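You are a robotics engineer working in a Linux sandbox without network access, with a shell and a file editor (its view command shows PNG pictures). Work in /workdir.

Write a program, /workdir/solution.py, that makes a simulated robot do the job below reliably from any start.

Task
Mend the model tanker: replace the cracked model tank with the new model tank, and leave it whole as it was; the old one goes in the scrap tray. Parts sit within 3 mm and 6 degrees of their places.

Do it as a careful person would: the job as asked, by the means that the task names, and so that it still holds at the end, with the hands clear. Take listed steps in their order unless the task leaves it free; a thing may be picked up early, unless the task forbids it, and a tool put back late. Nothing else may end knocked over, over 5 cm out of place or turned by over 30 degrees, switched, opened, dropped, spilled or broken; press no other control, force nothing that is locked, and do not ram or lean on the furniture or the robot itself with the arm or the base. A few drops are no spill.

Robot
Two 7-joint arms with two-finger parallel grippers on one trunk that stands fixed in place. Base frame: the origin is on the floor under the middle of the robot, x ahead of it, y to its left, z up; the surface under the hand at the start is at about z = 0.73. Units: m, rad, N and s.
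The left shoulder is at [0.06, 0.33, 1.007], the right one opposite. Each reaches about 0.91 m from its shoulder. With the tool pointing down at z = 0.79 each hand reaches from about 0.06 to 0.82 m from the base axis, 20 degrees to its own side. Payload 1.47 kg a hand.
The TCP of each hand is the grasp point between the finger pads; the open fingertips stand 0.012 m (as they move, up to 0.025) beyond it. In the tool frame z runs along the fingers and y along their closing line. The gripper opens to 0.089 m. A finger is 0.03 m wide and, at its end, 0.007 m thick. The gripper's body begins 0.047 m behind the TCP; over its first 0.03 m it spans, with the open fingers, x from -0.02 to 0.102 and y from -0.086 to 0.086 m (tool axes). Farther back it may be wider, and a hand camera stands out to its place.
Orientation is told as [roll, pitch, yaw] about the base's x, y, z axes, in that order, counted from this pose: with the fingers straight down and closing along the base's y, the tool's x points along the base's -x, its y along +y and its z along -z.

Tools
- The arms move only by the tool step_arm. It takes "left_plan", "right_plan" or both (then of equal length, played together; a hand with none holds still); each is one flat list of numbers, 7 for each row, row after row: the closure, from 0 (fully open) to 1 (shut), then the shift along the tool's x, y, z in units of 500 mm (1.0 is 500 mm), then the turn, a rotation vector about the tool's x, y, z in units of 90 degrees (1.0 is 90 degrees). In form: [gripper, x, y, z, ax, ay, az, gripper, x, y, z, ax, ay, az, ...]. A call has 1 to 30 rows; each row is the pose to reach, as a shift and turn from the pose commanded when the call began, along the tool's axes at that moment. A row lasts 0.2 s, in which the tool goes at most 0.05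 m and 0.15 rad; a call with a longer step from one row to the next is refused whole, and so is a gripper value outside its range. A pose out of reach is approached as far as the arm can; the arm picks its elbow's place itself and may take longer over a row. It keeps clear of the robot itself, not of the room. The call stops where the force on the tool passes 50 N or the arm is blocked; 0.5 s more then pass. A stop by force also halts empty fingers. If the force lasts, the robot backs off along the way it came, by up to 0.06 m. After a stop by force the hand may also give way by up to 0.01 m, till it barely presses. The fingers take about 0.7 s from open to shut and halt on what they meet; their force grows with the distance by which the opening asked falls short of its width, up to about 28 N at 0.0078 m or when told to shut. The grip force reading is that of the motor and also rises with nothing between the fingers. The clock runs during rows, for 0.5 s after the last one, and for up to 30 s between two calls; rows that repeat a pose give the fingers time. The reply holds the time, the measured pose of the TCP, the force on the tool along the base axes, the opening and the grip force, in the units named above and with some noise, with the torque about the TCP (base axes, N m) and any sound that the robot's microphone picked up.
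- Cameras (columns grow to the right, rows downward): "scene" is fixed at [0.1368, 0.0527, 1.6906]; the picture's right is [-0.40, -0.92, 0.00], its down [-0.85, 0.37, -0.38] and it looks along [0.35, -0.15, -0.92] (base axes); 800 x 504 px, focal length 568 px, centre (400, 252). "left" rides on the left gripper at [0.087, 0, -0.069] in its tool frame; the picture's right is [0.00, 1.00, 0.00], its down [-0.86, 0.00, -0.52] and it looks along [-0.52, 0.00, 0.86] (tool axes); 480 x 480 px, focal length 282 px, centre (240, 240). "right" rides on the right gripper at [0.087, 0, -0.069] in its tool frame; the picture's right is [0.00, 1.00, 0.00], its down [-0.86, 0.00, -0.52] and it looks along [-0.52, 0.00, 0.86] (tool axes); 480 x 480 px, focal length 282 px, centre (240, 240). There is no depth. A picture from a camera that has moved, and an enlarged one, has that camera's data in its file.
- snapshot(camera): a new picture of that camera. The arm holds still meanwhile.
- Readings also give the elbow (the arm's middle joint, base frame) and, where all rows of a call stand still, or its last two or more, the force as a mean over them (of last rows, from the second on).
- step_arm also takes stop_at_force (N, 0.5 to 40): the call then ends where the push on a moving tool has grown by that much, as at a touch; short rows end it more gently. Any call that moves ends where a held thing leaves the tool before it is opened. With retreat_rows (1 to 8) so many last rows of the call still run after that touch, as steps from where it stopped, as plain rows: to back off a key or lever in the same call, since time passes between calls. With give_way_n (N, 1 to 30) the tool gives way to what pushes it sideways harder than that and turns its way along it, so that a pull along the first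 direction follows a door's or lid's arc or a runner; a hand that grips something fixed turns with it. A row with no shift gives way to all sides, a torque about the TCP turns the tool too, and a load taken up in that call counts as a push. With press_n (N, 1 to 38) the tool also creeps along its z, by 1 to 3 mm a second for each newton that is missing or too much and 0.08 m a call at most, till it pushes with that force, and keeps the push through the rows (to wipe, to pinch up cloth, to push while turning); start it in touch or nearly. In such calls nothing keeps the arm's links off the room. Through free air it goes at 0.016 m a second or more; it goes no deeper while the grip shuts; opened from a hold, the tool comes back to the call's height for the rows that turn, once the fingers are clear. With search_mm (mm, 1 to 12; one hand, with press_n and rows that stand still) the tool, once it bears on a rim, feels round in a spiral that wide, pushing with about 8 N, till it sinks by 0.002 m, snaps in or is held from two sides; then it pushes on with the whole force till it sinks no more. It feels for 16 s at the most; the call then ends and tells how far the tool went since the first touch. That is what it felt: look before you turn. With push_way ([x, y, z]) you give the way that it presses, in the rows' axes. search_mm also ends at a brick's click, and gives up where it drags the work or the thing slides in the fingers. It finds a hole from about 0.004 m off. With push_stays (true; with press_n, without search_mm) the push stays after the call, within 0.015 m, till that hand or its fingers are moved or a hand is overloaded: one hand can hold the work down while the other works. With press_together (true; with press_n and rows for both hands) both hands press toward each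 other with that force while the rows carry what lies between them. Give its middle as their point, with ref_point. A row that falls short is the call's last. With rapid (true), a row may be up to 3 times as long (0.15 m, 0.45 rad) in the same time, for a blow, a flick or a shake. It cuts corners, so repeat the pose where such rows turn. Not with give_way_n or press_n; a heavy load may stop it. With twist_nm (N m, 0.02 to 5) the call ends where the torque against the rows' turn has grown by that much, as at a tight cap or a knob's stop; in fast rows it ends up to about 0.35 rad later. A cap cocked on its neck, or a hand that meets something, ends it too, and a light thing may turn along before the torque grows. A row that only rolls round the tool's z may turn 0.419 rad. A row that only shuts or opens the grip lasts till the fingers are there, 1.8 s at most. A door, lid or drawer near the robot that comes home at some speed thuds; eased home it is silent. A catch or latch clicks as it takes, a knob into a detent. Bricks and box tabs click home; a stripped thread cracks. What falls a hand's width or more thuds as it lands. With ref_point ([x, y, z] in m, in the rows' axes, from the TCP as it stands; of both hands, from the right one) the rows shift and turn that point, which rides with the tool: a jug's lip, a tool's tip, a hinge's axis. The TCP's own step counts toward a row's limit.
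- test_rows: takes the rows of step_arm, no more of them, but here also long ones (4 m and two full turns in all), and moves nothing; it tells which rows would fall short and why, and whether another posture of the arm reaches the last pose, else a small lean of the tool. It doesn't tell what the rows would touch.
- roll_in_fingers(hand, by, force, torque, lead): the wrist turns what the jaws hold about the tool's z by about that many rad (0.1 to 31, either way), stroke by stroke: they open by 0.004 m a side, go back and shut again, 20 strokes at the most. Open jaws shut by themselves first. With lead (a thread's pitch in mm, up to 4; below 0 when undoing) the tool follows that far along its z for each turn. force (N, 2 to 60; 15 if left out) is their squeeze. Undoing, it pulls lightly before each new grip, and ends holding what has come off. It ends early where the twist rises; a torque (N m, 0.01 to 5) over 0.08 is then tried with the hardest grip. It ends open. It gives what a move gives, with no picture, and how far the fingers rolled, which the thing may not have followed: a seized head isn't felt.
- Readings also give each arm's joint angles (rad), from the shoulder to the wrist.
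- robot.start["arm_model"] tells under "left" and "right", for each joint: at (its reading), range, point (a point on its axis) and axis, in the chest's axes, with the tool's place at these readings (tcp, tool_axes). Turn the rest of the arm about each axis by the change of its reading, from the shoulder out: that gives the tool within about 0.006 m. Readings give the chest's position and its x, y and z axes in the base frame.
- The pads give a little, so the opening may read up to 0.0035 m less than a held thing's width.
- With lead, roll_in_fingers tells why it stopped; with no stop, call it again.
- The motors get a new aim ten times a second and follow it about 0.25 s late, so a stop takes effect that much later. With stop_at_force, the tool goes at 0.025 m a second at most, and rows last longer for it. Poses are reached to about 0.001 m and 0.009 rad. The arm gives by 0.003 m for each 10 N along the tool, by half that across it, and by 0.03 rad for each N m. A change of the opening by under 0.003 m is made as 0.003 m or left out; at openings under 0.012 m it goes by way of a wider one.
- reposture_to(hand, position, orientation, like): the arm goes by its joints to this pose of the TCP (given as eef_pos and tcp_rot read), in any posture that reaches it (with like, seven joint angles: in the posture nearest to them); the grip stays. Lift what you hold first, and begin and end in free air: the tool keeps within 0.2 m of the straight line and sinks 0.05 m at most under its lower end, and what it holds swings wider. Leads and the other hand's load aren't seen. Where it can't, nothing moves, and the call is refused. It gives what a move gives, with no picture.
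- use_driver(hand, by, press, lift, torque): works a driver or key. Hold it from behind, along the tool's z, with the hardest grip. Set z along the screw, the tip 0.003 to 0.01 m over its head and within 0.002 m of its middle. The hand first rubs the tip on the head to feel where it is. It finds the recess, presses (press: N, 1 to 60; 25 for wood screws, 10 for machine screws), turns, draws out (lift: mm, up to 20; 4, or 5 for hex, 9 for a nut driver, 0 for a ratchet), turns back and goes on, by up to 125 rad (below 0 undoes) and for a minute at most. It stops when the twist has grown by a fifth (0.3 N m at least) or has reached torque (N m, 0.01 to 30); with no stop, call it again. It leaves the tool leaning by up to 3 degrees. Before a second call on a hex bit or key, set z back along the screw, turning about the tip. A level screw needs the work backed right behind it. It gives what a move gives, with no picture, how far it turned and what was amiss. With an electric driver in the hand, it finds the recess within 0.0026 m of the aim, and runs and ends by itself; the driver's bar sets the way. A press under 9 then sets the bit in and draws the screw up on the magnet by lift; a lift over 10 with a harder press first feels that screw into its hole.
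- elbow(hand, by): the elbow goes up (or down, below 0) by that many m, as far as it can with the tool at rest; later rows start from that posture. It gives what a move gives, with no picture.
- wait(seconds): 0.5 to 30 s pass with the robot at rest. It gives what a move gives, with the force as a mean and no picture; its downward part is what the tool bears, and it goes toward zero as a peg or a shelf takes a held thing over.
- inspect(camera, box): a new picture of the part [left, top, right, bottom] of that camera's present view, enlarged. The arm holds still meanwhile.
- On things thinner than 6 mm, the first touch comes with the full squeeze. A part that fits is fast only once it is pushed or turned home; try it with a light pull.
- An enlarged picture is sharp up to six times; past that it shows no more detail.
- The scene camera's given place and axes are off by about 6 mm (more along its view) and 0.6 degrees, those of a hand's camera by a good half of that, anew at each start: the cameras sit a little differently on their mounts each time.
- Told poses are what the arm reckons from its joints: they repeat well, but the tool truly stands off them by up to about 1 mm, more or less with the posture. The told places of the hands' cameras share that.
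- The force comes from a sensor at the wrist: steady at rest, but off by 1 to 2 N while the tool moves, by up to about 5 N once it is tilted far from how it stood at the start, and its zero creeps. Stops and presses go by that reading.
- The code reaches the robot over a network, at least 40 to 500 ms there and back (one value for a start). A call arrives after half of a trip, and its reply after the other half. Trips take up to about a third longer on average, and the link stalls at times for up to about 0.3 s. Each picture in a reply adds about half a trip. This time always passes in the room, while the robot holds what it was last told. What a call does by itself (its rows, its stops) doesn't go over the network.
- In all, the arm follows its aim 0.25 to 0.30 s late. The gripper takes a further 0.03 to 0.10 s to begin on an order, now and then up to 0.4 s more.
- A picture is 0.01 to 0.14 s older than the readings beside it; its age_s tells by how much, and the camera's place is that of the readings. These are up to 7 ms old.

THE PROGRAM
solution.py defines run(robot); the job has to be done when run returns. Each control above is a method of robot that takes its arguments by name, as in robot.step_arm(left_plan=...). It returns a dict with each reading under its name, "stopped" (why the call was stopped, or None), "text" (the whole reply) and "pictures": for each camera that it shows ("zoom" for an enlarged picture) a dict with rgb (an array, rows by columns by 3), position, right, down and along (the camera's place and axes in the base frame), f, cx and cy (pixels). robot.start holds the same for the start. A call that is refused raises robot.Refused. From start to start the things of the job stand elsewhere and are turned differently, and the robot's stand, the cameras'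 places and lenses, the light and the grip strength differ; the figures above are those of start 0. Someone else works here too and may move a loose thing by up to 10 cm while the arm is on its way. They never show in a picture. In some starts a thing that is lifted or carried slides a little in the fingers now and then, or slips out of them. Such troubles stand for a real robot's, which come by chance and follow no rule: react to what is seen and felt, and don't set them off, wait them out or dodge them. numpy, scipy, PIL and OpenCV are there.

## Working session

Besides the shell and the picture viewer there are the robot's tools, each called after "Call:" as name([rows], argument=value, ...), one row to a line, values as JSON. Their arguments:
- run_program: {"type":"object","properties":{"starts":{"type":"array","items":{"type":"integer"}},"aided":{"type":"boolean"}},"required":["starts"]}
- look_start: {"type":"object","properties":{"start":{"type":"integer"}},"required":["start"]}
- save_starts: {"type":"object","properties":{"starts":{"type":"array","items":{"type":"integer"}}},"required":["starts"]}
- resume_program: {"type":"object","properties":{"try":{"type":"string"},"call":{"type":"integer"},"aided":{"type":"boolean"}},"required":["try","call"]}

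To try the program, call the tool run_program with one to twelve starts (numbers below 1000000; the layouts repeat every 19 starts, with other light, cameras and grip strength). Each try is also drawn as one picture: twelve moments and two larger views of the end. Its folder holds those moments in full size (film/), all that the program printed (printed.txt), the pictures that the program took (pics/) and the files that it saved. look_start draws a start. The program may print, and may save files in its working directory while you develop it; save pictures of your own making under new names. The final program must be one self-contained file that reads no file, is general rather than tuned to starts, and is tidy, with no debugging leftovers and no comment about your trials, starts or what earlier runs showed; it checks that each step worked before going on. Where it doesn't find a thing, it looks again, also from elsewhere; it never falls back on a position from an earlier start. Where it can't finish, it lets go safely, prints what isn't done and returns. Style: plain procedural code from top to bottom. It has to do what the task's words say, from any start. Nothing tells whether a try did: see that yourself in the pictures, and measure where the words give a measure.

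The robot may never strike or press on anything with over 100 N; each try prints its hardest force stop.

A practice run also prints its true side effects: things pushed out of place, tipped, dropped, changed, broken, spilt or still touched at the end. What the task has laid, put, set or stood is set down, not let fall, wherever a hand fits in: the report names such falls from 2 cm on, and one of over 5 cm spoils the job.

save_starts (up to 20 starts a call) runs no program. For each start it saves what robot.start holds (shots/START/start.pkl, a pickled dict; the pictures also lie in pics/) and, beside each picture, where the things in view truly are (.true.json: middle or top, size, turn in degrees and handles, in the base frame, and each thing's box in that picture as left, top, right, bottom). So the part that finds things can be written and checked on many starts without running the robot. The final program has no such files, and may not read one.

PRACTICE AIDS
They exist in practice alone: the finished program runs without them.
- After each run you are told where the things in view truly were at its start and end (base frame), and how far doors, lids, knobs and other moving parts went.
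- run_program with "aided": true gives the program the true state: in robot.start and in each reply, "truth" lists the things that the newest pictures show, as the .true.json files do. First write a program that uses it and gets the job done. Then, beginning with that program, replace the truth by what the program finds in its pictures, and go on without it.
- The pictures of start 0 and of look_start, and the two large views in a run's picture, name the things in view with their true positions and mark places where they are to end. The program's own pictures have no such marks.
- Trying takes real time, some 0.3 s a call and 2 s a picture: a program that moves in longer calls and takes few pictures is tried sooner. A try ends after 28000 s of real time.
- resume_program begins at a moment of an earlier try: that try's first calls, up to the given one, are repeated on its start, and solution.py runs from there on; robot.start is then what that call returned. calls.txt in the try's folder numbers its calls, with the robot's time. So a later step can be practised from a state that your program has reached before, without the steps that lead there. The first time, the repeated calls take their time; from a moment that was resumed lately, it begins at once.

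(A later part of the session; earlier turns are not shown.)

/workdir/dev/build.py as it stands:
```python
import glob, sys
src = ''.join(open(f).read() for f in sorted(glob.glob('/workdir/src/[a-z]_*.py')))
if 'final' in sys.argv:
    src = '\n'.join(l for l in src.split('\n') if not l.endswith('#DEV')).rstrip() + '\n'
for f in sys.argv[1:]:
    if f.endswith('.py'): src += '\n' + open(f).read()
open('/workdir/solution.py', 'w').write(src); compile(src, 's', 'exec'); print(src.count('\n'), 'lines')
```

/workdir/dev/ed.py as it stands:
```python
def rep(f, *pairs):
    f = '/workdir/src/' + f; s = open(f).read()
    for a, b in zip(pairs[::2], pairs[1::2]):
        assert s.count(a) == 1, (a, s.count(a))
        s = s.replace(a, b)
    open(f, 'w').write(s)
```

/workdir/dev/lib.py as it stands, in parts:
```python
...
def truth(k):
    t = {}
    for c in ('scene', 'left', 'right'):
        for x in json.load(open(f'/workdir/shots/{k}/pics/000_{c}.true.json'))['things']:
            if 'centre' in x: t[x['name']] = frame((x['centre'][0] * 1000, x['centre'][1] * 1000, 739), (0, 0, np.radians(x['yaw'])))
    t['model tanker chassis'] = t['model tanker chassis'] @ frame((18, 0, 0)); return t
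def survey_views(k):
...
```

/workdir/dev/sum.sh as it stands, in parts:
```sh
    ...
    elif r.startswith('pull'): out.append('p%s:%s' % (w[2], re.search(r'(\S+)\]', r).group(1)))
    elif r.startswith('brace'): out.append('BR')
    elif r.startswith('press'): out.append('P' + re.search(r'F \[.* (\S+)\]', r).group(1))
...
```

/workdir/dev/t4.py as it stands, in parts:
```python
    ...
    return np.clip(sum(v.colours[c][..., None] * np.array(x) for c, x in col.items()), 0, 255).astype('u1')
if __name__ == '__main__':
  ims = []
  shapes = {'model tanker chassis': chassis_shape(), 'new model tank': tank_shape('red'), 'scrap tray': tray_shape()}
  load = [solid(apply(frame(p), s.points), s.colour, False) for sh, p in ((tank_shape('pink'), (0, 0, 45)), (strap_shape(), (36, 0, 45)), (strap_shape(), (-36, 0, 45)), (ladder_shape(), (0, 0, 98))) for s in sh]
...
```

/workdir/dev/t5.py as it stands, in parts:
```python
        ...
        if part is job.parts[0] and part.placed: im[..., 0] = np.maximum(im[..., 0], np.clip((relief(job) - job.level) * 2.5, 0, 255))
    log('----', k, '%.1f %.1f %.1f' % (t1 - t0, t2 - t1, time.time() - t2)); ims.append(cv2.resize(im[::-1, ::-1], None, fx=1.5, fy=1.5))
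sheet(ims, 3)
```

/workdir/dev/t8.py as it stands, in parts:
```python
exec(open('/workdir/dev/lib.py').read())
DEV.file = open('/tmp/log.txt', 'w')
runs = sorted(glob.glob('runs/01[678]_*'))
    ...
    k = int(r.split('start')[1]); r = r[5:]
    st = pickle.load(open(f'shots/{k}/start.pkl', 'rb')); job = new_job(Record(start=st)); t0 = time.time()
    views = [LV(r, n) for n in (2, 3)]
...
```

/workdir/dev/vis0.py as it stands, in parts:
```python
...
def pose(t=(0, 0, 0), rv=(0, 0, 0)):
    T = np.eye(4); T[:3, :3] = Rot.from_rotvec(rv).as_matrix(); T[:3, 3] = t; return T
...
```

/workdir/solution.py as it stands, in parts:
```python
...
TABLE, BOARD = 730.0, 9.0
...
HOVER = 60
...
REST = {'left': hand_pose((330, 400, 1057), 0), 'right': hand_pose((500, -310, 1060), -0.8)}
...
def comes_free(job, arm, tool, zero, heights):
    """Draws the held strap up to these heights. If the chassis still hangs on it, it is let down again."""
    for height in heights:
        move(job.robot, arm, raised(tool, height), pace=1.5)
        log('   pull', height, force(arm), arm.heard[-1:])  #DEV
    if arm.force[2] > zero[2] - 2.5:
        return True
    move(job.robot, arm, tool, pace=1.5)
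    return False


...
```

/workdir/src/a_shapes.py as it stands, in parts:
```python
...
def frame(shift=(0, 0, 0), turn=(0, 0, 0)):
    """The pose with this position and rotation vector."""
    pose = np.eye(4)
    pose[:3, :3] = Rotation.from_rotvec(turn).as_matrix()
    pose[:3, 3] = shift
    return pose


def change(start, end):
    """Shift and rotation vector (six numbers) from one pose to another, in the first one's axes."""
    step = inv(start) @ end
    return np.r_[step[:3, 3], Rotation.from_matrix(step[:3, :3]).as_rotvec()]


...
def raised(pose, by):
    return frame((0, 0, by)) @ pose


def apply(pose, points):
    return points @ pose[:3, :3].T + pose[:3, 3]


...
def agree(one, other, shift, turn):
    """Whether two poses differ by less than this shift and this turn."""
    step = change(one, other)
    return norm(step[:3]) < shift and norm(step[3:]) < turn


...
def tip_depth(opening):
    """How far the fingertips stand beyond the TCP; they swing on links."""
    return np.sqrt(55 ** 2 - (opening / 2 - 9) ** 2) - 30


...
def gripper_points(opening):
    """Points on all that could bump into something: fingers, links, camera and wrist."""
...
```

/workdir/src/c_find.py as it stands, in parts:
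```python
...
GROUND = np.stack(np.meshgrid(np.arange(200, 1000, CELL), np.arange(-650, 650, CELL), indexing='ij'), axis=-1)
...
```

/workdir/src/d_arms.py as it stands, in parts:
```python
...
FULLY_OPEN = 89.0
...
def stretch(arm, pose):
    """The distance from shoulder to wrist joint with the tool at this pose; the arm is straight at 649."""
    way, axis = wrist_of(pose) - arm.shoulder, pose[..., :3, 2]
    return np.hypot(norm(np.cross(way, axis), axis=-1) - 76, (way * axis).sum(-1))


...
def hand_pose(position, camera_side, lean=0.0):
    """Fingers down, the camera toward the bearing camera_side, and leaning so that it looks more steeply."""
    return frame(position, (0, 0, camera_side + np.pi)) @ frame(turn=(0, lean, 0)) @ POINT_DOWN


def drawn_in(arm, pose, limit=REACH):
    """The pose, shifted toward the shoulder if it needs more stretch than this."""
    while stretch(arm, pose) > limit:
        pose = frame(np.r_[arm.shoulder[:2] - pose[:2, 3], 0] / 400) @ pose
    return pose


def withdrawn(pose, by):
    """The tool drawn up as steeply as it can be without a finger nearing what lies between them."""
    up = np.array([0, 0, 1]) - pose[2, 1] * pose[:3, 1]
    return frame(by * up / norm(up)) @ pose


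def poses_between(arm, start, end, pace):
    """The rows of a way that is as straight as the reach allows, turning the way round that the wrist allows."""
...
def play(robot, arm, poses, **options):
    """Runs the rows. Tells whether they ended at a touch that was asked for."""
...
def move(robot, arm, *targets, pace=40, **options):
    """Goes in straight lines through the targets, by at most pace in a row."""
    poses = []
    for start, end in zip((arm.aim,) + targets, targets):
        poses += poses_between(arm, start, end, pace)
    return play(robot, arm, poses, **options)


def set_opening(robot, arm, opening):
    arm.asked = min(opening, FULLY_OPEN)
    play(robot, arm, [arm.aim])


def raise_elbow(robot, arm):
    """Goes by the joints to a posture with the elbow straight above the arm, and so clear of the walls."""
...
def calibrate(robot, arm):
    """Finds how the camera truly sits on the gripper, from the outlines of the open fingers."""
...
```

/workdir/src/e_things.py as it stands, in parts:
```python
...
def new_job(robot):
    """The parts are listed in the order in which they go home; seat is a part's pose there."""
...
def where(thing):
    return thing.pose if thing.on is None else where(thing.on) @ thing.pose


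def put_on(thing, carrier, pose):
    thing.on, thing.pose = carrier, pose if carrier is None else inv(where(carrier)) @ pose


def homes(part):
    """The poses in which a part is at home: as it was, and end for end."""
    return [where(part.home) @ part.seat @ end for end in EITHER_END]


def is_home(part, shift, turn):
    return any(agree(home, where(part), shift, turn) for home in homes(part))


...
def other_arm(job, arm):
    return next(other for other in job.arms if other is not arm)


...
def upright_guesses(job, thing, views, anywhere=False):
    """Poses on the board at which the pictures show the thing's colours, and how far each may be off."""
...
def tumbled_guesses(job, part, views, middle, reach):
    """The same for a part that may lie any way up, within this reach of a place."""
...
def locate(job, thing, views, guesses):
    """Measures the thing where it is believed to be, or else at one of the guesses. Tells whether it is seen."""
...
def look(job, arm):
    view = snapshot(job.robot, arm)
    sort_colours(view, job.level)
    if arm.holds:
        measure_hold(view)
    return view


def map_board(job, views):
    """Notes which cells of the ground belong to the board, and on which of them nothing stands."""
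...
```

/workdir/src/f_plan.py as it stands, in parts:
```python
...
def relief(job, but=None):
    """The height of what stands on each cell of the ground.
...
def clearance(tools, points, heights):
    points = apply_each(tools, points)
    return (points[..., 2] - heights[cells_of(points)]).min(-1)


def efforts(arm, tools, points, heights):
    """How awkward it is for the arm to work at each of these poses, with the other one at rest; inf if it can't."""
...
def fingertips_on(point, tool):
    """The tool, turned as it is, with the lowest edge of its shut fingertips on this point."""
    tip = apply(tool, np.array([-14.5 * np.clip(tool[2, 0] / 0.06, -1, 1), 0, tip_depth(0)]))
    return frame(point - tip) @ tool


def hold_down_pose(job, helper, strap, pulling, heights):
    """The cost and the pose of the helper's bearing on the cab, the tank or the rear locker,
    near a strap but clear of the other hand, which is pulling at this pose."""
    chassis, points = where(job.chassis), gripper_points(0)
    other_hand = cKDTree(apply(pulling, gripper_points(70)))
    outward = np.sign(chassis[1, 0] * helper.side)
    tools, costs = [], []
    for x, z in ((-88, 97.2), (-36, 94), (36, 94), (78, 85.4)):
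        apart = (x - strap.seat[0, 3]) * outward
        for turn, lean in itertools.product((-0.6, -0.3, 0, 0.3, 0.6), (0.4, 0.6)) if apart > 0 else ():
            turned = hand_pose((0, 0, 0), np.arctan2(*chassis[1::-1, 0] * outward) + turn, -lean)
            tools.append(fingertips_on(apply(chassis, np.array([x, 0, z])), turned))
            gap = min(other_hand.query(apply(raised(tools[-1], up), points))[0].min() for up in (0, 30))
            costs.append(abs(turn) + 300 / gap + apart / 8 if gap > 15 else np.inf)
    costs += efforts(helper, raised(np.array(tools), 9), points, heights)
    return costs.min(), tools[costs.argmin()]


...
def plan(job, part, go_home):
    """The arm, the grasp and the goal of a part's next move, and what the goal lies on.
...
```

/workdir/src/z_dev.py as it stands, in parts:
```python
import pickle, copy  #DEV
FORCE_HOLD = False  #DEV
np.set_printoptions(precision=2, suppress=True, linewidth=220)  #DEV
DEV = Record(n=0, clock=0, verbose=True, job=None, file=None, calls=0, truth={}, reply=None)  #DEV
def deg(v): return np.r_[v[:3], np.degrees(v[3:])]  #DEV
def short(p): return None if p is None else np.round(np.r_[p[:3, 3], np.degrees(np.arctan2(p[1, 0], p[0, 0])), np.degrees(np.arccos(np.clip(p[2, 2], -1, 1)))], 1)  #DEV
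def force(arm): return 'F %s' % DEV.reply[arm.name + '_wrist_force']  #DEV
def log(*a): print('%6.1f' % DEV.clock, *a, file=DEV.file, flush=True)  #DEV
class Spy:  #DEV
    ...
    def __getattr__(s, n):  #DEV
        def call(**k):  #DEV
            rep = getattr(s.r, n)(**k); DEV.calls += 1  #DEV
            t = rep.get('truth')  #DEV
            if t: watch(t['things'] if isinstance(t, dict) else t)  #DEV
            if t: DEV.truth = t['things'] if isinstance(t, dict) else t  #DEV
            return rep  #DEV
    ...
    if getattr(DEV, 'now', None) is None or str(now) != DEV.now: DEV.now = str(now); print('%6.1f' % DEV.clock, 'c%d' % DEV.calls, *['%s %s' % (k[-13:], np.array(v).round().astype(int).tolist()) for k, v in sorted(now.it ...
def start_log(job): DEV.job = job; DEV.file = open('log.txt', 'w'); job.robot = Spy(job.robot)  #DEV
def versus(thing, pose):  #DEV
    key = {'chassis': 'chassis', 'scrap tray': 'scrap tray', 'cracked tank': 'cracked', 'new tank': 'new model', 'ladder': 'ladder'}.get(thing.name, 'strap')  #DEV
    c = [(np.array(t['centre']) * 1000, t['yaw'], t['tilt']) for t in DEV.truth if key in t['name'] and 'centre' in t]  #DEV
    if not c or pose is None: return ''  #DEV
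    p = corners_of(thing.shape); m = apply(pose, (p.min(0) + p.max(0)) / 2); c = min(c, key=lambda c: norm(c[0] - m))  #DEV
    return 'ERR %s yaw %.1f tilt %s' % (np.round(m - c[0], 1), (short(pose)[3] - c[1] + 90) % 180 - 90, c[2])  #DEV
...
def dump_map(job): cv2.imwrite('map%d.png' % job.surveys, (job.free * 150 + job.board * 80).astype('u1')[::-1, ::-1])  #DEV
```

```bash
cd /workdir; cat > src/g_hands.py <<'E'


# ---------------------------------------------------------------------------
# Moving about and looking
# ---------------------------------------------------------------------------

def travel(job, arm, target):
    """Goes to the target, rising first as far as is needed to pass over everything."""
    heights = cv2.dilate(relief(job), np.ones((5, 5), np.uint8))
    points = gripper_points(max(arm.opening, arm.asked))
    if arm.holds:
        points = np.vstack([points, apply(arm.holds.pose, arm.holds.bulk)])
    way = [arm.aim] + poses_between(arm, arm.aim, target, 8)
    lacks = [(12 - clearance(pose, points, heights), pose[2, 3]) for pose in way]
    level = max([height + lack for lack, height in lacks if lack > 0], default=0)
    corners = [drawn_in(arm, raised(pose, level - pose[2, 3])) for pose in (arm.aim, target) if pose[2, 3] < level]
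    move(job.robot, arm, *corners, target, pace=30 if arm.holds else 40)


def rest(job, arm):
    if not arm.resting:
        travel(job, arm, REST[arm.name])
        arm.resting = True


def go_to_look(job, arm, position):
    """Takes the empty hand to this position, with its camera looking straight down."""
    travel(job, arm, drawn_in(arm, hand_pose(position, -arm.side * QUARTER, 0.54)))
    if arm.asked < FULLY_OPEN:
        set_opening(job.robot, arm, FULLY_OPEN)


def look_around(job, place):
    """Four views of a place from four sides."""
    middle = np.r_[np.clip(place[:2], (400, -400), (760, 400)), job.level + 170]
    arm = max(job.arms, key=lambda arm: arm.side * middle[1])
    rest(job, other_arm(job, arm))
    views = []
    for ahead, aside in ((-80, 160), (80, 160), (80, 10), (-80, 10)):
        go_to_look(job, arm, middle + (ahead, aside * arm.side, 0))
        views.append(look(job, arm))
    return views


def hunt(job, part, wide_views):
    """Looks for a part that may lie any way up: where it was last known to be, and then anywhere."""
    place = where(part)[:3, 3]
    for reach in (200, 400):
        if reach > 200:
            place = next(tumbled_guesses(job, part, wide_views, GROUND[job.board].mean(0), reach))[0][:3, 3]
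        for _ in range(2):
            views = look_around(job, place)
            guesses = itertools.chain(upright_guesses(job, part, views, True), tumbled_guesses(job, part, views, place, 200))
            if not locate(job, part, views, guesses):
                break
            if norm(where(part)[:2, 3] - place[:2]) < 70:
                return locate(job, part, views, [])
            place = where(part)[:3, 3]
    return False


def survey(job):
    """Looks over the whole board with both cameras, each time from another place, and finds all loose things."""
    ahead, height = ((560, 1080), (500, 1040), (600, 1010))[job.surveys % 3]
    job.surveys += 1
    for arm in sorted(job.arms, key=lambda arm: arm.resting):
        if arm.mount is None:
            raise_elbow(job.robot, arm)
        go_to_look(job, arm, (ahead, 230 * arm.side, height))
        if arm.mount is None:
            calibrate(job.robot, arm)
    views = [look(job, arm) for arm in job.arms]
    map_board(job, views)
    for thing in job.things:
        lost = thing in job.parts and thing.pose is not None and not thing.found
        if not lost and (thing.on in (None, job.tray) or thing is job.ladder and job.chassis.found):
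            thing.found = locate(job, thing, views, upright_guesses(job, thing, views, anywhere=True))
    for part in job.parts:
        if not part.found and part.pose is not None and job.chassis.found:
            part.found = hunt(job, part, views)
    map_board(job, views)
    dump_map(job)  #DEV
    missing = [thing.name for thing in job.things if not thing.found]
    if missing:
        raise RuntimeError('not found: ' + ', '.join(missing))


def find(job, arm, thing):
    """Measures a thing, and what it is on, from where the hand is, or else from higher up."""
    for attempt in range(2):
        if attempt:
            move(job.robot, arm, drawn_in(arm, raised(arm.aim, 20)), drawn_in(arm, raised(arm.aim, 70)))
        views = [look(job, arm)]
        if all(locate(job, each, views, upright_guesses(job, each, views)) for each in (thing.on, thing) if each):
            return
    thing.found = thing not in job.parts
    raise RuntimeError(f'the {thing.name} is not where it was')


# ---------------------------------------------------------------------------
# Pressing with the fingertips
# ---------------------------------------------------------------------------

def touch(job, arm, tool):
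    """Lowers the shut fingertips until they touch, at about this pose.
    Gives the pose there and the force that is read in free air."""
    arm.asked = 0
    move(job.robot, arm, raised(tool, 30), pace=8)
    move(job.robot, arm, raised(tool, 10), pace=8)
    zero = arm.force
    touched = move(job.robot, arm, raised(tool, -7), pace=1.5, stop_at_force=3)
    log('touch', touched, 'dz %.1f' % (arm.pose[2, 3] - tool[2, 3]), force(arm))  #DEV
    if not touched:
        raise RuntimeError('the fingertips found nothing to press on')
    return arm.pose, zero


def bear_down(job, arm, contact, zero, push):
    """Presses with this force, or until a catch snaps. The fingertips neither slide nor drag anything along.

    The arm gives so much that rows cannot ask for its full force; the last of it is asked for as a force.
    """
    sounds, tip = len(job.heard), np.array([0, 0, tip_depth(0)])
    for _ in range(30):
        load, depth = arm.force - zero, contact[2, 3] - arm.aim[2, 3]
        if load[2] > push or 'snap' in job.heard[sounds:]:
            return
        if depth > 29:
            play(job.robot, arm, [arm.aim] * 5, press_n=push, push_way=(-arm.aim[2, :3]).tolist())
            arm.aim = raised(arm.aim, depth - min(depth * push / max(load[2], 1), 45))
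            return
        drift = apply(arm.pose, tip) - apply(contact, tip)
        step = np.r_[np.clip(0.3 * load[:2] - drift[:2], -1.5, 1.5), -np.clip(0.6 * (push - load[2]), 1, 3)]
        play(job.robot, arm, [frame(step) @ arm.aim] * 2)


def lift_off(job, arm, contact):
    move(job.robot, arm, contact, raised(contact, 12), pace=3)
    move(job.robot, arm, raised(arm.aim, 25), pace=8)
    arm.aim = arm.pose


def press_home(job, arm, strap):
    """Presses on a strap, ever harder, until it snaps in."""
    contact, zero = touch(job, arm, fingertips_on(apply(where(strap), np.array([0, 0, 52.9])), arm.aim))
    bear_down(job, arm, contact, zero, 38)
    log('   press', deg(change(contact, arm.pose)), force(arm))  #DEV
    lift_off(job, arm, contact)
    set_opening(job.robot, arm, FULLY_OPEN)


# ---------------------------------------------------------------------------
# Taking a part
# ---------------------------------------------------------------------------

def let_go(job, arm, carrier):
    """Opens the fingers and draws them up."""
    part, arm.holds = arm.holds, None
    put_on(part, carrier, where(part))
    set_opening(job.robot, arm, arm.grasp.opening)
    move(job.robot, arm, withdrawn(arm.aim, HOVER), pace=20)


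def comes_free(job, arm, tool, zero, heights):
    """Draws the held strap up to these heights. If the chassis still hangs on it, it is let down again."""
    for height in heights:
        move(job.robot, arm, raised(tool, height), pace=1.5)
        log('   pull', height, force(arm), arm.heard[-1:])  #DEV
    if arm.force[2] > zero[2] - 2.5:
        return True
    move(job.robot, arm, tool, pace=1.5)
    return False


def unclip(job, arm, tool, zero):
    """Pulls the held strap out of its catch. If that lifts the chassis, the other hand holds it down."""
    if FORCE_HOLD: pass  #DEV
    elif comes_free(job, arm, tool, zero, [4.5]) and comes_free(job, arm, tool, zero, [9]): return  #DEV
    if False:  #DEV
     if comes_free(job, arm, tool, zero, [4.5]) and comes_free(job, arm, tool, zero, [9]):  #FINAL
        return
    helper = other_arm(job, arm)
    cost, brace = hold_down_pose(job, helper, arm.holds, tool, relief(job))
    log('brace', cost, short(brace), np.round(apply(inv(where(job.chassis)), brace[:3, 3])))  #DEV
    if cost == np.inf:
        raise RuntimeError('no hand can hold the chassis down')
    helper.asked, aside = 0, frame((0, 60 * helper.side, 50)) @ brace
    travel(job, helper, aside)
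    contact, unloaded = touch(job, helper, brace)
    for push, height in ((20, 14), (35, 25)):
        bear_down(job, helper, contact, unloaded, push)
        free = comes_free(job, arm, tool, zero, [6, 10, height])
        if free:
            break
    lift_off(job, helper, contact)
    move(job.robot, helper, aside)
    rest(job, helper)
    if not free:
        raise RuntimeError(f'the {arm.holds.name} does not come out of its catch')


def reach_for(job, part, go_home):
    """Brings a hand above a part, wherever it has got to, in the grasp that suits its next move."""
    for _ in range(5):
        arm, arm.grasp, _, _ = plan(job, part, go_home)
        rest(job, other_arm(job, arm))
        believed = where(part)
        arm.asked = arm.grasp.opening
        travel(job, arm, withdrawn(believed @ arm.grasp.tool, HOVER))
        start = arm.aim
        find(job, arm, part)
        if agree(believed, where(part), 5, 0.08) and agree(start, arm.aim, 10, 0.1):
            return arm
    raise RuntimeError(f'the {part.name} does not keep its place')


def pick_up(job, part, go_home):
    """Takes a part and lifts it clear. Until that has worked, the tool's pose counts as a failure."""
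    robot, arm = job.robot, reach_for(job, part, go_home)
    tool = where(part) @ arm.grasp.tool
    job.failures.append(tool)
    move(robot, arm, withdrawn(tool, HOVER - 15))
    if move(robot, arm, tool, pace=5, stop_at_force=4) and arm.pose[2, 3] > tool[2, 3] + 3:
        raise RuntimeError(f'the fingers met something above the {part.name}')
    zero = arm.force
    set_opening(robot, arm, 0)
    if abs(arm.opening - arm.grasp.width) > 3:
        set_opening(robot, arm, arm.grasp.opening)
        raise RuntimeError(f'the fingers did not close on the {part.name}')
    clipped = part in job.straps and is_home(part, 8, 0.2)
    put_on(part, arm, where(part))
    part.pose = frame((0, -apply(part.pose, arm.grasp.point)[1], 0)) @ part.pose
    arm.holds, part.placed = part, False
    try:
        if clipped:
            unclip(job, arm, tool, zero)
    except RuntimeError:
        if arm.holds:
            let_go(job, arm, job.chassis)
        raise
    move(robot, arm, raised(tool, 9), pace=1.5)
    move(robot, arm, raised(tool, HOVER), pace=12)
    look(job, arm)
    job.failures.pop()


# ---------------------------------------------------------------------------
# Putting a part down
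# ---------------------------------------------------------------------------

RIM = 6.0
SIDE_STEPS = [(0, 0), (0, 0.6), (0, -0.6), (1, 1.1), (-1, -1.1), (-1.5, 0.3), (1.5, -0.3)]


def stand(job, arm, goal):
    """Lowers the held part until it stands at the goal."""
    tool = goal @ inv(arm.holds.pose)
    touched = move(job.robot, arm, raised(tool, HOVER - 10), raised(tool, 5), pace=5, stop_at_force=3)
    touched = touched or move(job.robot, arm, raised(tool, -12), pace=1.2, stop_at_force=2.5)
    log('stand', touched, 'dz %.1f' % (arm.pose[2, 3] - tool[2, 3]))  #DEV
    if not touched or arm.pose[2, 3] > tool[2, 3] + (9 if arm.holds is job.ladder else 4):
        raise RuntimeError(f'the {arm.holds.name} found no firm place to stand')


def enter(job, arm, seat, side_step):
    """Leads the held part into its seat on the chassis. Tells whether it went in.

    Its foot goes in aslant, a corner first and well inside the rim; that corner then
    moves up against the rim, which lines the two up, and the part comes upright.
    """
    robot, part, chassis = job.robot, arm.holds, job.chassis

    def tool(signs, out, height, roll, pitch):
        corner = np.r_[np.multiply(part.peg, signs), 0]
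        shift = corner + np.sign(corner) * out + (*side_step, height)
        turn = (-signs[1] * part.slant[0] * roll, signs[0] * part.slant[1] * pitch, 0)
        return where(chassis) @ seat @ frame(shift, turn) @ frame(-corner) @ inv(part.pose)

    def height(signs):
        return apply(inv(where(chassis) @ seat) @ where(part), np.r_[np.multiply(part.peg, signs), 0])[2]

    corners = list(itertools.product((-1, 1), repeat=2))
    slanted = np.array([tool(signs, 0, RIM, 1, 1) for signs in corners])
    signs = corners[efforts(arm, slanted, gripper_points(part.bulk[:, 1].max() * 2), relief(job)).argmin()]
    move(robot, arm, tool(signs, -2, RIM + 4, 1, 1), pace=4)
    believed, views = where(chassis), [look(job, arm)]
    locate(job, chassis, views, upright_guesses(job, chassis, views))
    if not agree(believed, where(chassis), 4, 0.05):
        raise RuntimeError('the chassis has moved')
    move(robot, arm, tool(signs, -2, RIM + 2, 1, 1), pace=2)
    move(robot, arm, tool(signs, -2, RIM - 2.3, 1, 1), pace=1, stop_at_force=2.5)
    depth = height(signs)
    log('enter', signs, side_step, 'depth %.1f' % depth, 'at', deg(change(tool(signs, -2, RIM - 2.3, 1, 1) @ part.pose, where(part))), force(arm))  #DEV
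    move(robot, arm, tool(signs, 1.5, depth, 1, 1), pace=1)
    log('   side', force(arm))  #DEV
    move(robot, arm, tool(signs, 1.5, depth - 0.3, 0, 1), tool(signs, 1.2, depth - 0.6, 0, 0), pace=2)
    log('   upright', force(arm))  #DEV
    touched = move(robot, arm, tool(signs, 0.8, -9, 0, 0), pace=1, stop_at_force=4)
    log('   down %.1f' % height((0, 0)), force(arm))  #DEV
    if not touched:
        raise RuntimeError(f'the {part.name} found nothing to sit on')
    return height((0, 0)) < 2.8


def fit_in(job, arm, goal):
    """Puts the held part into its seat on the chassis, feeling for it from side to side."""
    seat = inv(where(job.chassis)) @ goal
    above = raised(goal, RIM + 5) @ inv(arm.holds.pose)
    move(job.robot, arm, raised(above, arm.aim[2, 3] - above[2, 3] - 4))
    if move(job.robot, arm, above, pace=5, stop_at_force=6):
        raise RuntimeError(f'the {arm.holds.name} met something above its seat')
    for side_step in SIDE_STEPS:
        if enter(job, arm, seat, side_step):
            return
        move(job.robot, arm, raised(arm.aim, 6), pace=2)
    raise RuntimeError(f'the {arm.holds.name} does not go into its seat')


def carry(job, arm, go_home):
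    """Carries the held part to above its goal, wherever that has got to. Gives the goal and what it lies on."""
    part = arm.holds
    for _ in range(5):
        _, _, goal, carrier = plan(job, part, go_home)
        travel(job, arm, raised(goal, HOVER) @ inv(part.pose))
        if carrier is None:
            look(job, arm)
            return goal, carrier
        believed = where(carrier)
        find(job, arm, carrier)
        goal = where(carrier) @ inv(believed) @ goal
        if agree(raised(goal, HOVER), where(part), 10, 0.1):
            return goal, carrier
    raise RuntimeError(f'the {carrier.name} does not keep its place')


def set_down(job, arm, go_home):
    """Puts the held part at its goal and looks whether it is where it should be."""
    part = arm.holds
    goal, carrier = carry(job, arm, go_home)
    job.failures.append(goal @ arm.grasp.tool)
    job.heard.clear()
    if carrier is job.chassis:
        fit_in(job, arm, goal)
    else:
        stand(job, arm, goal)
    let_go(job, arm, carrier)
    clips = carrier is job.chassis and part in job.straps
    if clips and job.heard[-1:] != ['snap']:
        press_home(job, arm, part)
    find(job, arm, part)
    log('placed' if carrier else 'parked', part.name, carrier and deg(min((change(h, where(part)) for h in homes(part)), key=norm)))  #DEV
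    if clips and job.heard[-1:] != ['snap']:
        raise RuntimeError(f'the {part.name} has not snapped in')
    if carrier and not (is_home(part, 2.5, 0.06) if carrier is job.chassis else is_home(part, 15, 0.2)):
        raise RuntimeError(f'the {part.name} does not sit in its place')
    part.placed = carrier is not None
    job.failures.pop()
E
cat > src/h_run.py <<'E'


# ---------------------------------------------------------------------------
# The job
# ---------------------------------------------------------------------------

def next_move(job):
    """The part to move next and whether it is to go home or aside; None when all are in place.

    The parts go home in their order, and before each, whatever is above it on the chassis comes off.
    A part that doesn't stand upright on the board, as after a fall, is seen to first.
    """
    due = next((part for part in job.parts if not part.placed), None)
    if due is None:
        return None
    above = [part for part in job.parts[job.parts.index(due) + 1:]
             if part.on is job.chassis and job.chassis in (due.on, due.home) and not (part in job.straps and due in job.straps)]
    astray = [part for part in job.parts if part.on is None and (part.pose[2, 2] < 0.995 or part.pose[2, 3] > job.level + 5)]
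    part = (astray + above[::-1] + [due])[0]
    return part, part is due and not above


def clear_hands(job):
    """Draws the hands up from the work, and stands on the board what they hold."""
    for arm in job.arms:
        if arm.aim[2, 3] < job.level + 160:
            move(job.robot, arm, withdrawn(arm.aim, 25), drawn_in(arm, withdrawn(arm.aim, HOVER)), pace=5)
    for arm in job.arms:
        if arm.holds:
            rest(job, other_arm(job, arm))
            set_down(job, arm, go_home=False)


def give_up(job):
    """Lowers what is still held onto whatever is under it, and lets go."""
    for arm in job.arms:
        if arm.holds:
            move(job.robot, arm, raised(arm.aim, TABLE - arm.aim[2, 3]), pace=3, stop_at_force=3)
            let_go(job, arm, None)
        rest(job, arm)


def run(robot):
    job = new_job(robot)
    start_log(job)  #DEV
    for _ in range(12):
        try:
            clear_hands(job)
            survey(job)
            if next_move(job) is None:
                print('The tanker is mended.')
                log('END')  #DEV
                return
            for part, go_home in itertools.islice(iter(lambda: next_move(job), None), 16):
                log('====', part.name, go_home)  #DEV
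                pick_up(job, part, go_home)
                set_down(job, part.on, go_home)
        except (RuntimeError, robot.Refused) as trouble:
            print('Trouble:', trouble)
            log('TROUBLE', trouble)  #DEV
    try:
        give_up(job)
    except (RuntimeError, robot.Refused) as trouble:
        print('Trouble:', trouble)
    missing = [part.name for part in job.parts if not (part.placed and part.found)]
    print('Not in place: ' + ', '.join(missing) if missing else 'All parts were put in place, but the last look failed.')
    log('END GAVE UP')  #DEV
E
python - <<'E'
exec(open('/workdir/dev/ed.py').read())
rep('g_hands.py', """    if FORCE_HOLD: pass  #DEV
    elif comes_free(job, arm, tool, zero, [4.5]) and comes_free(job, arm, tool, zero, [9]): return  #DEV
    if False:  #DEV
     if comes_free(job, arm, tool, zero, [4.5]) and comes_free(job, arm, tool, zero, [9]):  #FINAL
""", """    if comes_free(job, arm, tool, zero, [4.5]) and comes_free(job, arm, tool, zero, [9]):
""", '''    for height in heights:
        move(job.robot, arm, raised(tool, height), pace=1.5)
''', '''    if FORCE_HOLD and heights == [4.5]: return False  #DEV
    for height in heights:
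        move(job.robot, arm, raised(tool, height), pace=1.5)
''', "        arm, arm.grasp, _, _ = plan(job, part, go_home)\n", "        arm, grasp, _, _ = plan(job, part, go_home)\n", "        arm.asked = arm.grasp.opening\n        travel(job, arm, withdrawn(believed @ arm.grasp.tool, HOVER))", "        arm.grasp, arm.asked = grasp, grasp.opening\n        travel(job, arm, withdrawn(believed @ grasp.tool, HOVER))")
open('/workdir/src/z_dev.py','a').write('''def log_plan(job, part, best, arm, g, goal, carrier): log('plan', part.name, '%.1f' % best, arm.name, 'tilt %.2f %.2f' % tuple(np.arccos(min(1, -(p @ g.tool)[2, 2])) for p in (where(part), goal)), 'w %.0f c %.0f' % (g.width, g.cost), 'cam', np.sign(g.tool[0, 0]), 'to', short(goal), carrier and carrier.name, 'stretch', [round(stretch(arm, raised(p @ g.tool, HOVER))) for p in (where(part), goal)])  #DEV
''')
E
cat > dev/t7.py <<'E'
exec(open('/workdir/dev/lib.py').read())
DEV.file = open('/tmp/log.txt', 'w')
def true_job(k):
    st = pickle.load(open(f'shots/{k}/start.pkl', 'rb')); t = truth(k)
    job = new_job(Record(start=st))
    for thing, n in ((job.chassis, 'model tanker chassis'), (job.tray, 'scrap tray'), (job.parts[1], 'new model tank')):
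        thing.pose, thing.found = t[n], True
    b = ([x for kk in (k, k + 19) for c in ('scene', 'left', 'right') for x in json.load(open(f'/workdir/shots/{kk}/pics/000_{c}.true.json'))['things'] if 'board' in x['name'] and 'centre' in x] + [dict(centre=(.64, -.09), yaw=-88)])[0]
    job.on_board = (GROUND - np.array(b['centre'][:2]) * 1000) @ frame(turn=(0, 0, np.radians(b['yaw'] + 90)))[:2, :2]
    job.board = (abs(job.on_board) < (160, 380)).all(-1); job.free = job.board.copy()
    return job
def plan_all(job):
    out = []
    for _ in range(16):
        if not next_move(job): break
        part, home = next_move(job)
        try: arm, grasp, goal, carrier = plan(job, part, home)
        except RuntimeError as e: out.append('FAIL ' + str(e)); break
        o = f'{part.name[:3]}:{arm.name[0]}' + '%.0f' % (10 * np.arccos(min(1, -(where(part) @ grasp.tool)[2, 2]))) + ('c%.0f' % grasp.cost if grasp.cost else '')
        if part in job.straps and part.on is job.chassis:
            cost, brace = hold_down_pose(job, other_arm(job, arm), part, where(part) @ grasp.tool, relief(job, part))
            o += f'[{cost:.0f} x{apply(inv(where(job.chassis)), brace[:3, 3])[0]:.0f}]'
        if carrier is job.chassis and part not in job.tanks and not agree(goal, homes(part)[0], 1, .1): o += 'FLIP'
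        out.append(o)
        put_on(part, carrier, goal); part.placed = carrier is not None
        for a in job.arms: a.resting = a is not arm
    return out
if __name__ == '__main__' and sys.argv[0].endswith('t7.py'):
  for k in range(19):
    t0 = time.time(); job = true_job(k); t1 = time.time()
    print(k, *plan_all(job), '%.1f %.1f' % (t1 - t0, time.time() - t1))
  print([len(p.grasps) for p in job.parts])
E
python dev/t7.py
```

```text
0 lad:l0 rea:r0[23 x-84] fro:l0[22 x74] cra:r0 new:l0 fro:l0 rea:r0 lad:r0 0.2 1.8
1 lad:r0 rea:r0[22 x-84] fro:r2[27 x-90] cra:r0 new:l2 fro:r0 rea:r0 lad:r0 0.2 1.8
2 lad:l0 rea:r0[22 x-84] fro:l0[22 x74] cra:r0 new:l0 fro:l0 rea:l0 lad:l0 0.2 1.8
3 lad:r0 rea:r0[22 x-84] fro:l0[22 x74] cra:l0 new:l0 fro:l0 rea:r0 lad:r0 0.2 1.9
4 lad:r0 rea:r0[22 x-84] fro:l0[22 x74] cra:r0 new:r0 fro:l0 rea:l0 lad:r0 0.2 1.7
5 lad:l0 rea:r0[22 x-84] fro:l0[22 x74] cra:r0 new:r0 fro:l0 rea:l0 lad:l0 0.2 1.7
6 lad:r2 rea:r2[21 x-38] fro:r2[29 x-90] cra:r2 new:l6 fro:r2 rea:r0 lad:r2 0.2 2.0
7 lad:r0 rea:r0[22 x-84] fro:r2[27 x-90] cra:r0 new:l4 fro:r2 rea:r0 lad:r0 0.2 1.9
8 lad:r0 rea:r0[22 x-84] fro:r2[27 x-90] cra:r0 new:r0 fro:r0 rea:r0 lad:r0 0.2 1.6
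9 lad:r0 rea:r0[22 x-84] fro:l0[22 x74] cra:r0 new:l0 fro:l0 rea:r0 lad:r0 0.2 1.7
10 lad:l0 rea:r0[22 x-84] fro:l0[22 x74] cra:r0 new:l0 fro:l0 rea:r0 lad:r0 0.2 1.7
11 lad:l0 rea:r0[22 x-84] fro:l0[22 x74] cra:r0 new:l0 fro:l0 rea:l0 lad:l0 0.2 1.8
12 lad:r0 rea:r0[24 x-90] fro:r2[28 x-90] cra:r0 new:l2 new:r4 fro:r0 rea:r0 lad:r0 0.2 2.4
13 lad:l0 rea:r0[22 x-84] fro:l0[22 x74] cra:r0 new:l0 fro:l0 rea:r0 lad:r0 0.2 1.8
14 lad:r0 rea:r0[22 x-84] fro:l0[22 x74] cra:r0 new:l0 fro:l0 rea:r0 lad:r0 0.2 1.8
15 lad:l0 rea:r0[22 x-84] fro:l0[22 x74] cra:r0 new:l0 fro:l0 rea:l0 lad:l0 0.2 1.8
16 lad:l0 rea:r0[22 x-84] fro:l0[22 x74] cra:r0 new:l0 fro:l0 rea:l0 lad:l0 0.2 1.8
17 lad:r0 rea:r0[22 x-84] fro:l2[20 x32] cra:r0 new:l2 fro:l2 rea:r0 lad:r0 0.2 2.1
18 lad:r0 rea:r0[22 x-84] fro:l0[22 x74] cra:r0 new:l0 fro:l0 rea:r0 lad:r0 0.2 1.8
[564, 564, 552, 552, 624]
```

```bash
cd /workdir; python - <<'E'
import sys
exec(open('dev/t7.py').read())
job=true_job(0); put_on(job.ladder,None,frame((600,0,739)))
part=job.straps[1]; arm,g,_,_=plan(job,part,False); helper=other_arm(job,arm); pulling=where(part)@g.tool
chassis=where(job.chassis); other=cKDTree(apply(pulling,gripper_points(70))); H=relief(job,part)
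for x,z in ((-88,97.2),(-36,94),(-23,94)):
  for lean in (.2,.4,.6):
    t=fingertips_on(apply(chassis,np.array([x,0,z])),hand_pose((0,0,0),np.arctan2(*chassis[1::-1,0]*-1),-lean))
    print(x,lean,[other.query(apply(raised(t,u),gripper_points(0)))[0].min().round() for u in (0,30)],clearance(raised(t,9),gripper_points(0),H).round(1))
E
```

```text
-88 0.2 [np.float64(40.0), np.float64(41.0)] 8.6
-88 0.4 [np.float64(63.0), np.float64(61.0)] 8.2
-88 0.6 [np.float64(80.0), np.float64(64.0)] 7.9
-36 0.2 [np.float64(14.0), np.float64(11.0)] 4.7
-36 0.4 [np.float64(15.0), np.float64(13.0)] 4.3
-36 0.6 [np.float64(38.0), np.float64(21.0)] 4.0
-23 0.2 [np.float64(15.0), np.float64(7.0)] 8.6
-23 0.4 [np.float64(11.0), np.float64(10.0)] 8.3
-23 0.6 [np.float64(26.0), np.float64(10.0)] 8.0
```

```bash
cd /workdir; python - <<'E'
exec(open('/workdir/dev/ed.py').read())
rep('f_plan.py', "300 / gap + apart / 8", "150 / gap + apart / 6")
rep('g_hands.py', "        travel(job, arm, raised(goal, HOVER) @ inv(part.pose))\n", "        DEV.carrying = part  #DEV\n        travel(job, arm, raised(goal, HOVER) @ inv(part.pose))\n        DEV.carrying = None  #DEV\n")
rep('h_run.py', "    for _ in range(12):\n", "    for _ in range(12):\n")
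rep('z_dev.py', "            rep = getattr(s.r, n)(**k); DEV.calls += 1  #DEV\n", """            part, DEV.carrying = DEV.carrying, None  #DEV
            if n == 'step_arm' and part and DEV.drops < DROPS and DEV.rng.random() < DROP_P.get(part.name.split()[-1], 0) and not getattr(part, 'dropped', 0) > DEV.rng.random():  #DEV
                (key, p), = k.items(); p = np.reshape(p, (-1, 7)); i = DEV.rng.integers(max(1, len(p) - 1)); p = p[:i + 3].copy(); p[i:, 0] = max(0, 1 - (part.on.grasp.width + 6) / 89)  #DEV
                s.r.step_arm(**{key: p.ravel().tolist()}); rep = s.r.step_arm(**{key: [1, 0, 0, 0, 0, 0, 0]}); DEV.calls += 2; DEV.drops += 1; part.dropped = .8  #DEV
                log('DROP', part.name); rep = dict(rep, stopped='the held thing left the tool')  #DEV
            else: rep = getattr(s.r, n)(**k); DEV.calls += 1  #DEV
""", "FORCE_HOLD = False  #DEV\n", "FORCE_HOLD = False  #DEV\nDROPS, DROP_P = 0, {}  #DEV\n", "reply=None)", "reply=None, carrying=None, drops=0)",
"job.robot = Spy(job.robot)  #DEV", "job.robot = Spy(job.robot); DEV.rng = np.random.default_rng(int(job.robot.start['pictures']['scene']['rgb'][:50].sum()))  #DEV")
E
echo "FORCE_HOLD = True" > dev/o_hold.py; echo "DROPS, DROP_P = 4, dict(strap=.55, ladder=.55, tank=.55)" > dev/o_drop.py
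python dev/build.py dev/o_hold.py; sed -i "s/re.search(r'tilt (\\\\S+)', r).group(1)\[1:3\])/re.search(r'tilt (\\\\S+)', r).group(1)[1:3] + ('' if ' c 0 ' in r else re.search(r'w \\\\d+ c \\\\d+', r).group(0).replace(' ', '')))/" dev/sum.sh; sed -i "s/    elif r.startswith('brace'): out.append('BR')/    elif r.startswith('brace'): out.append('BR')\n    elif r.startswith('END'): out.append(r)/" dev/sum.sh; grep -n "plan" dev/sum.sh
```

```text
1573 lines
9:    elif r.startswith('plan') and '|' not in out[-1][-1:]: out.append(re.search(' (left|right) ', r).group(1)[0].upper() + re.search(r'tilt (\S+)', r).group(1)[1:3] + ('' if ' c 0 ' in r else re.search(r'w \d+ c \d+', r).group(0).replace(' ', '')))
```

Call:
run_program(starts=[6,16], aided=true)

```text
start 6: the program ran to its end; ended at 459 s after 250 calls; force stops 0; side effects: none; picture: runs/020_start6/film.png
truly, at the start (base frame, m): model tanker chassis middle [0.694, 0.0, 0.79], turned -108.0 degrees; new model tank middle [0.722, 0.216, 0.766], turned -19.0 degrees; tanker ladder middle [0.688, -0.017, 0.842], turned -108.0 degrees; model tank strap middle [0.7, 0.017, 0.814], turned -108.0 degrees; model tank strap middle [0.677, -0.052, 0.814], turned -108.0 degrees; cracked model tank middle [0.688, -0.017, 0.81], turned -108.0 degrees; scrap tin top [0.638, -0.253, 0.743], turned -89.0 degrees; scrap tray middle [0.638, -0.253, 0.751], turned -89.0 degrees; tanker project board middle [0.644, 0.007, 0.739], turned -89.0 degrees
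truly, at the end (base frame, m): model tanker chassis middle [0.692, -0.001, 0.79], turned -109.0 degrees; new model tank middle [0.687, -0.018, 0.81], turned -109.0 degrees; tanker ladder middle [0.687, -0.017, 0.842], turned -109.0 degrees; model tank strap middle [0.698, 0.016, 0.814], turned -109.0 degrees; model tank strap middle [0.675, -0.052, 0.814], turned -109.0 degrees; cracked model tank middle [0.638, -0.253, 0.769], turned -89.0 degrees; scrap tin top [0.638, -0.253, 0.743], turned -89.0 degrees; scrap tray middle [0.638, -0.253, 0.751], turned -89.0 degrees; tanker project board middle [0.644, 0.007, 0.739], turned -89.0 degrees
The tanker is mended.

start 16: the program ran to its end; ended at 422 s after 227 calls; force stops 0; side effects: none; picture: runs/020_start16/film.png
truly, at the start (base frame, m): model tanker chassis middle [0.491, -0.029, 0.79], turned -72.0 degrees; new model tank middle [0.513, 0.266, 0.765], turned 133.0 degrees; tanker ladder middle [0.497, -0.046, 0.842], turned -72.0 degrees; model tank strap middle [0.486, -0.011, 0.814], turned -72.0 degrees; model tank strap middle [0.508, -0.08, 0.814], turned -72.0 degrees; cracked model tank middle [0.497, -0.046, 0.81], turned -72.0 degrees; scrap tin top [0.507, -0.307, 0.743], turned -89.0 degrees; scrap tray middle [0.507, -0.307, 0.751], turned -89.0 degrees; tanker project board middle [0.511, -0.047, 0.739], turned -89.0 degrees
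truly, at the end (base frame, m): model tanker chassis middle [0.492, -0.028, 0.79], turned -72.0 degrees; new model tank middle [0.497, -0.045, 0.81], turned -72.0 degrees; tanker ladder middle [0.497, -0.046, 0.842], turned -72.0 degrees; model tank strap middle [0.486, -0.011, 0.814], turned -72.0 degrees; model tank strap middle [0.508, -0.08, 0.814], turned -72.0 degrees; cracked model tank middle [0.505, -0.309, 0.769], turned -89.0 degrees; scrap tin top [0.507, -0.307, 0.743], turned -89.0 degrees; scrap tray middle [0.507, -0.307, 0.751], turned -89.0 degrees; tanker project board middle [0.511, -0.047, 0.739], turned -89.0 degrees; tanker leaflet middle [0.849, -0.139, 0.863], turned -93.0 degrees
The tanker is mended.
```

```bash
cd /workdir; dev/sum.sh 020; grep -E "brace|touch |press |heard" runs/020_start6/log.txt | cut -c1-170; wc -l src/*.py | tail -1; python dev/build.py dev/o_drop.py
```

```text
== 020_start16

 10.9 ladder False L.0 L.0 st-0.6 pk 
 54.6 rear strap False R.0 BR <pop> p6:-0.3 p10:-0.1 p14:-0.3 R.0 st0.0 pk 
 117.2 front strap False R.2 BR <pop> p6:-0.2 p10:0.0 p14:-0.2 R.1 st0.4 pk 
 182.6 cracked tank True R.0 R.0 st-0.8 OK 0.1 -1.5 0.3 
 211.4 new tank True L.0 L.0 d-0.3 OK -0.1 0.5 -1.4 
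 255.3 front strap True R.0 R.0 d0.2 <snap> P17.6 OK 0.2 -0.0 -0.4 
 313.8 rear strap True R.0 R.0 d0.0 <snap> P18.0 OK -0.1 0.2 0.1 
 368.0 ladder True R.0 R.0 d0.7 OK 0.2 -0.3 0.3 END
== 020_start6
{chassis s0.47} 
 10.7 ladder False R.2 R.2 st-1.1 pk 
 47.3 rear strap False R.2 <pop> BR <snap> p6:-8.6 p10:-12.8 <pop> p14:0.0 R.1 st2.0 pk 
 120.8 front strap False R.1 BR p6:-7.1 <pop> p10:0.1 p14:0.3 R.1 st-0.4 pk 
 193.5 cracked tank True R.2 R.2 {scrap s0.47} st1.1 OK -1.5 0.5 0.3 
 221.8 new tank True L.5 L.5 L.5 HOLD[2.4, -0.0, -5.6, -0.0, -4.5, 0.0] L.6 d-1.6 OK -0.4 -0.1 -0.7 
 268.6 front strap True R.2 R.1 HOLD[0.2, 0.0, -3.6, -0.0, -0.1, 0.0] d1.4 <snap> P25.8 OK 0.3 0.1 0.9 
 343.1 rear strap True R.0 R.0 d6.8 d1.3 <snap> P11.2 OK 0.0 -0.0 0.6 
 410.6 ladder True R.2 R.2 d-0.4 OK -0.6 0.5 0.1 END
  61.6       c34 right [676.9 -53.5 833.1] off [-0.9 -0.5 -0.1] F [-0.2, -0.4, 0.3] open 62.4 elb -0.177 ['heard: pop'] 
  61.6 brace 20.33908020001179 [700.9  18.9 861.2  89.1 145.6] [-38.  -0. 122.]
  71.6       c38 left [700.6  17.9 866.4] off [-0.3 -1.  12.2] F [-1.1, 0.2, 0.6] open 0.0 elb 0.2822 ['heard: snap'] stopped in row 8 (left hand): touch
  71.6 touch True dz 5.2 F [-1.1, 0.2, 0.6]
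  86.5       c50 right [676.1 -53.3 846.5] off [-1.7 -0.3 -0.7] F [-0.2, -0.1, 0.0] open 62.4 elb -0.1789 ['heard: pop'] 
 136.5 brace 21.909996242157188 [715.7  68.8 864.3  88.8 145.6] [-90.  -0. 125.]
 146.3 touch True dz 1.5 F [-1.1, 0.5, 0.9]
 157.9       c84 right [697.3  16.  841.8] off [-1.3  0.1 -1.2] F [-0.1, -0.3, 0.1] open 62.4 elb -0.169 ['heard: pop'] 
 326.4 touch True dz 1.2 F [-0.2, -0.6, 1.0]
 336.4       c178 right [701.9  25.3 864.3] off [ 4.6  1.8 25.3] F [-1.4, -1.8, 25.8] open 0.0 elb -0.1801 ['heard: snap'] 
 336.4    press [ 0.96  0.64  1.54  1.23 -0.81 -0.38] F [-1.4, -1.8, 25.8]
 400.5 touch True dz 1.6 F [-0.3, -0.8, 1.2]
 404.8       c218 right [675.3 -52.4 861.9] off [ 2.   1.3 10.3] F [0.0, -0.5, 11.2] open 0.0 elb -0.2269 ['heard: snap'] 
 404.8    press [ 0.23 -0.59  1.7  -0.63  0.57 -0.  ] F [0.0, -0.5, 11.2]
 1571 total
1573 lines
```

Call:
run_program(starts=[1,2], aided=true)

```text
start 1: the program ran to its end; ended at 610 s after 286 calls; force stops 0; side effects: none; picture: runs/021_start1/film.png
truly, at the start (base frame, m): model tanker chassis middle [0.66, -0.056, 0.79], turned -91.0 degrees; new model tank middle [0.652, 0.235, 0.765], turned -124.0 degrees; tanker ladder middle [0.66, -0.074, 0.842], turned -91.0 degrees; model tank strap middle [0.66, -0.038, 0.814], turned -91.0 degrees; model tank strap middle [0.659, -0.11, 0.814], turned -91.0 degrees; cracked model tank middle [0.66, -0.074, 0.81], turned -91.0 degrees; scrap tin top [0.562, -0.328, 0.743], turned -91.0 degrees; scrap tray middle [0.562, -0.328, 0.751], turned -91.0 degrees; tanker project board middle [0.575, -0.068, 0.739], turned -91.0 degrees
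truly, at the end (base frame, m): model tanker chassis middle [0.66, -0.056, 0.79], turned -91.0 degrees; new model tank middle [0.652, 0.235, 0.765], turned -124.0 degrees; tanker ladder middle [0.511, -0.073, 0.744], turned 89.0 degrees; model tank strap middle [0.538, 0.132, 0.769], turned -92.0 degrees; model tank strap middle [0.512, 0.07, 0.769], turned -91.0 degrees; cracked model tank middle [0.585, -0.268, 0.789], turned 130.0 degrees; scrap tin top [0.562, -0.328, 0.743], turned -91.0 degrees; scrap tray middle [0.562, -0.328, 0.751], turned -91.0 degrees; tanker project board middle [0.575, -0.068, 0.739], turned -91.0 degrees
Trouble: the front strap slipped out of the fingers
Trouble: the cracked tank slipped out of the fingers
Trouble: stopped in row 5 (right hand): the arm was blocked; the commanded pose is now the measured one
Trouble: not found: cracked tank
Trouble: stopped in row 5 (right hand): the arm was blocked; the commanded pose is now the measured one
Trouble: not found: cracked tank
Trouble: not found: cracked tank
Trouble: not found: cracked tank
Trouble: not found: cracked tank
Trouble: not found: cracked tank
Trouble: stopped in row 3 (right hand): the arm was blocked; the commanded pose is now the measured one
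Trouble: stopped in row 3 (right hand): the arm was blocked; the commanded pose is now the measured one
Not in place: cracked tank, new tank, front strap, rear strap, ladder

start 2: the program ran to its end; ended at 558 s after 196 calls; force stops 0; side effects: none; picture: runs/021_start2/film.png
truly, at the start (base frame, m): model tanker chassis middle [0.593, 0.032, 0.79], turned -91.0 degrees; new model tank middle [0.586, 0.315, 0.765], turned 75.0 degrees; tanker ladder middle [0.593, 0.014, 0.842], turned -91.0 degrees; model tank strap middle [0.594, 0.05, 0.814], turned -91.0 degrees; model tank strap middle [0.592, -0.022, 0.814], turned -91.0 degrees; cracked model tank middle [0.593, 0.014, 0.81], turned -91.0 degrees; scrap tin top [0.505, -0.23, 0.743], turned -91.0 degrees; scrap tray middle [0.505, -0.23, 0.751], turned -91.0 degrees; tanker project board middle [0.519, 0.03, 0.739], turned -91.0 degrees
truly, at the end (base frame, m): model tanker chassis middle [0.592, 0.031, 0.79], turned -91.0 degrees; new model tank middle [0.586, 0.315, 0.765], turned 75.0 degrees; tanker ladder middle [0.497, 0.017, 0.744], turned 111.0 degrees; model tank strap middle [0.592, 0.049, 0.814], turned -91.0 degrees; model tank strap middle [0.591, -0.023, 0.815], turned -91.0 degrees; cracked model tank middle [0.592, 0.014, 0.81], turned -91.0 degrees; scrap tin top [0.505, -0.23, 0.743], turned -91.0 degrees; scrap tray middle [0.505, -0.23, 0.751], turned -91.0 degrees
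Trouble: the ladder slipped out of the fingers
Trouble: the rear strap slipped out of the fingers
Trouble: not found: rear strap
Trouble: not found: rear strap
Trouble: stopped in row 23 (right hand): the arm was blocked; the commanded pose is now the measured one
Trouble: stopped in row 20 (right hand): the arm was blocked (forearm on something outside); the commanded pose is now the measured one
Trouble: stopped in row 3 (right hand): the arm was blocked; the commanded pose is now the measured one
Trouble: stopped in row 5 (right hand): the arm was blocked (forearm on something outside); the commanded pose is now the measured one
Trouble: stopped in row 2 (right hand): the arm was blocked; the commanded pose is now the measured one
Trouble: not found: rear strap
Trouble: not found: rear strap
Trouble: not found: rear strap
Not in place: cracked tank, new tank, front strap, rear strap, ladder
```

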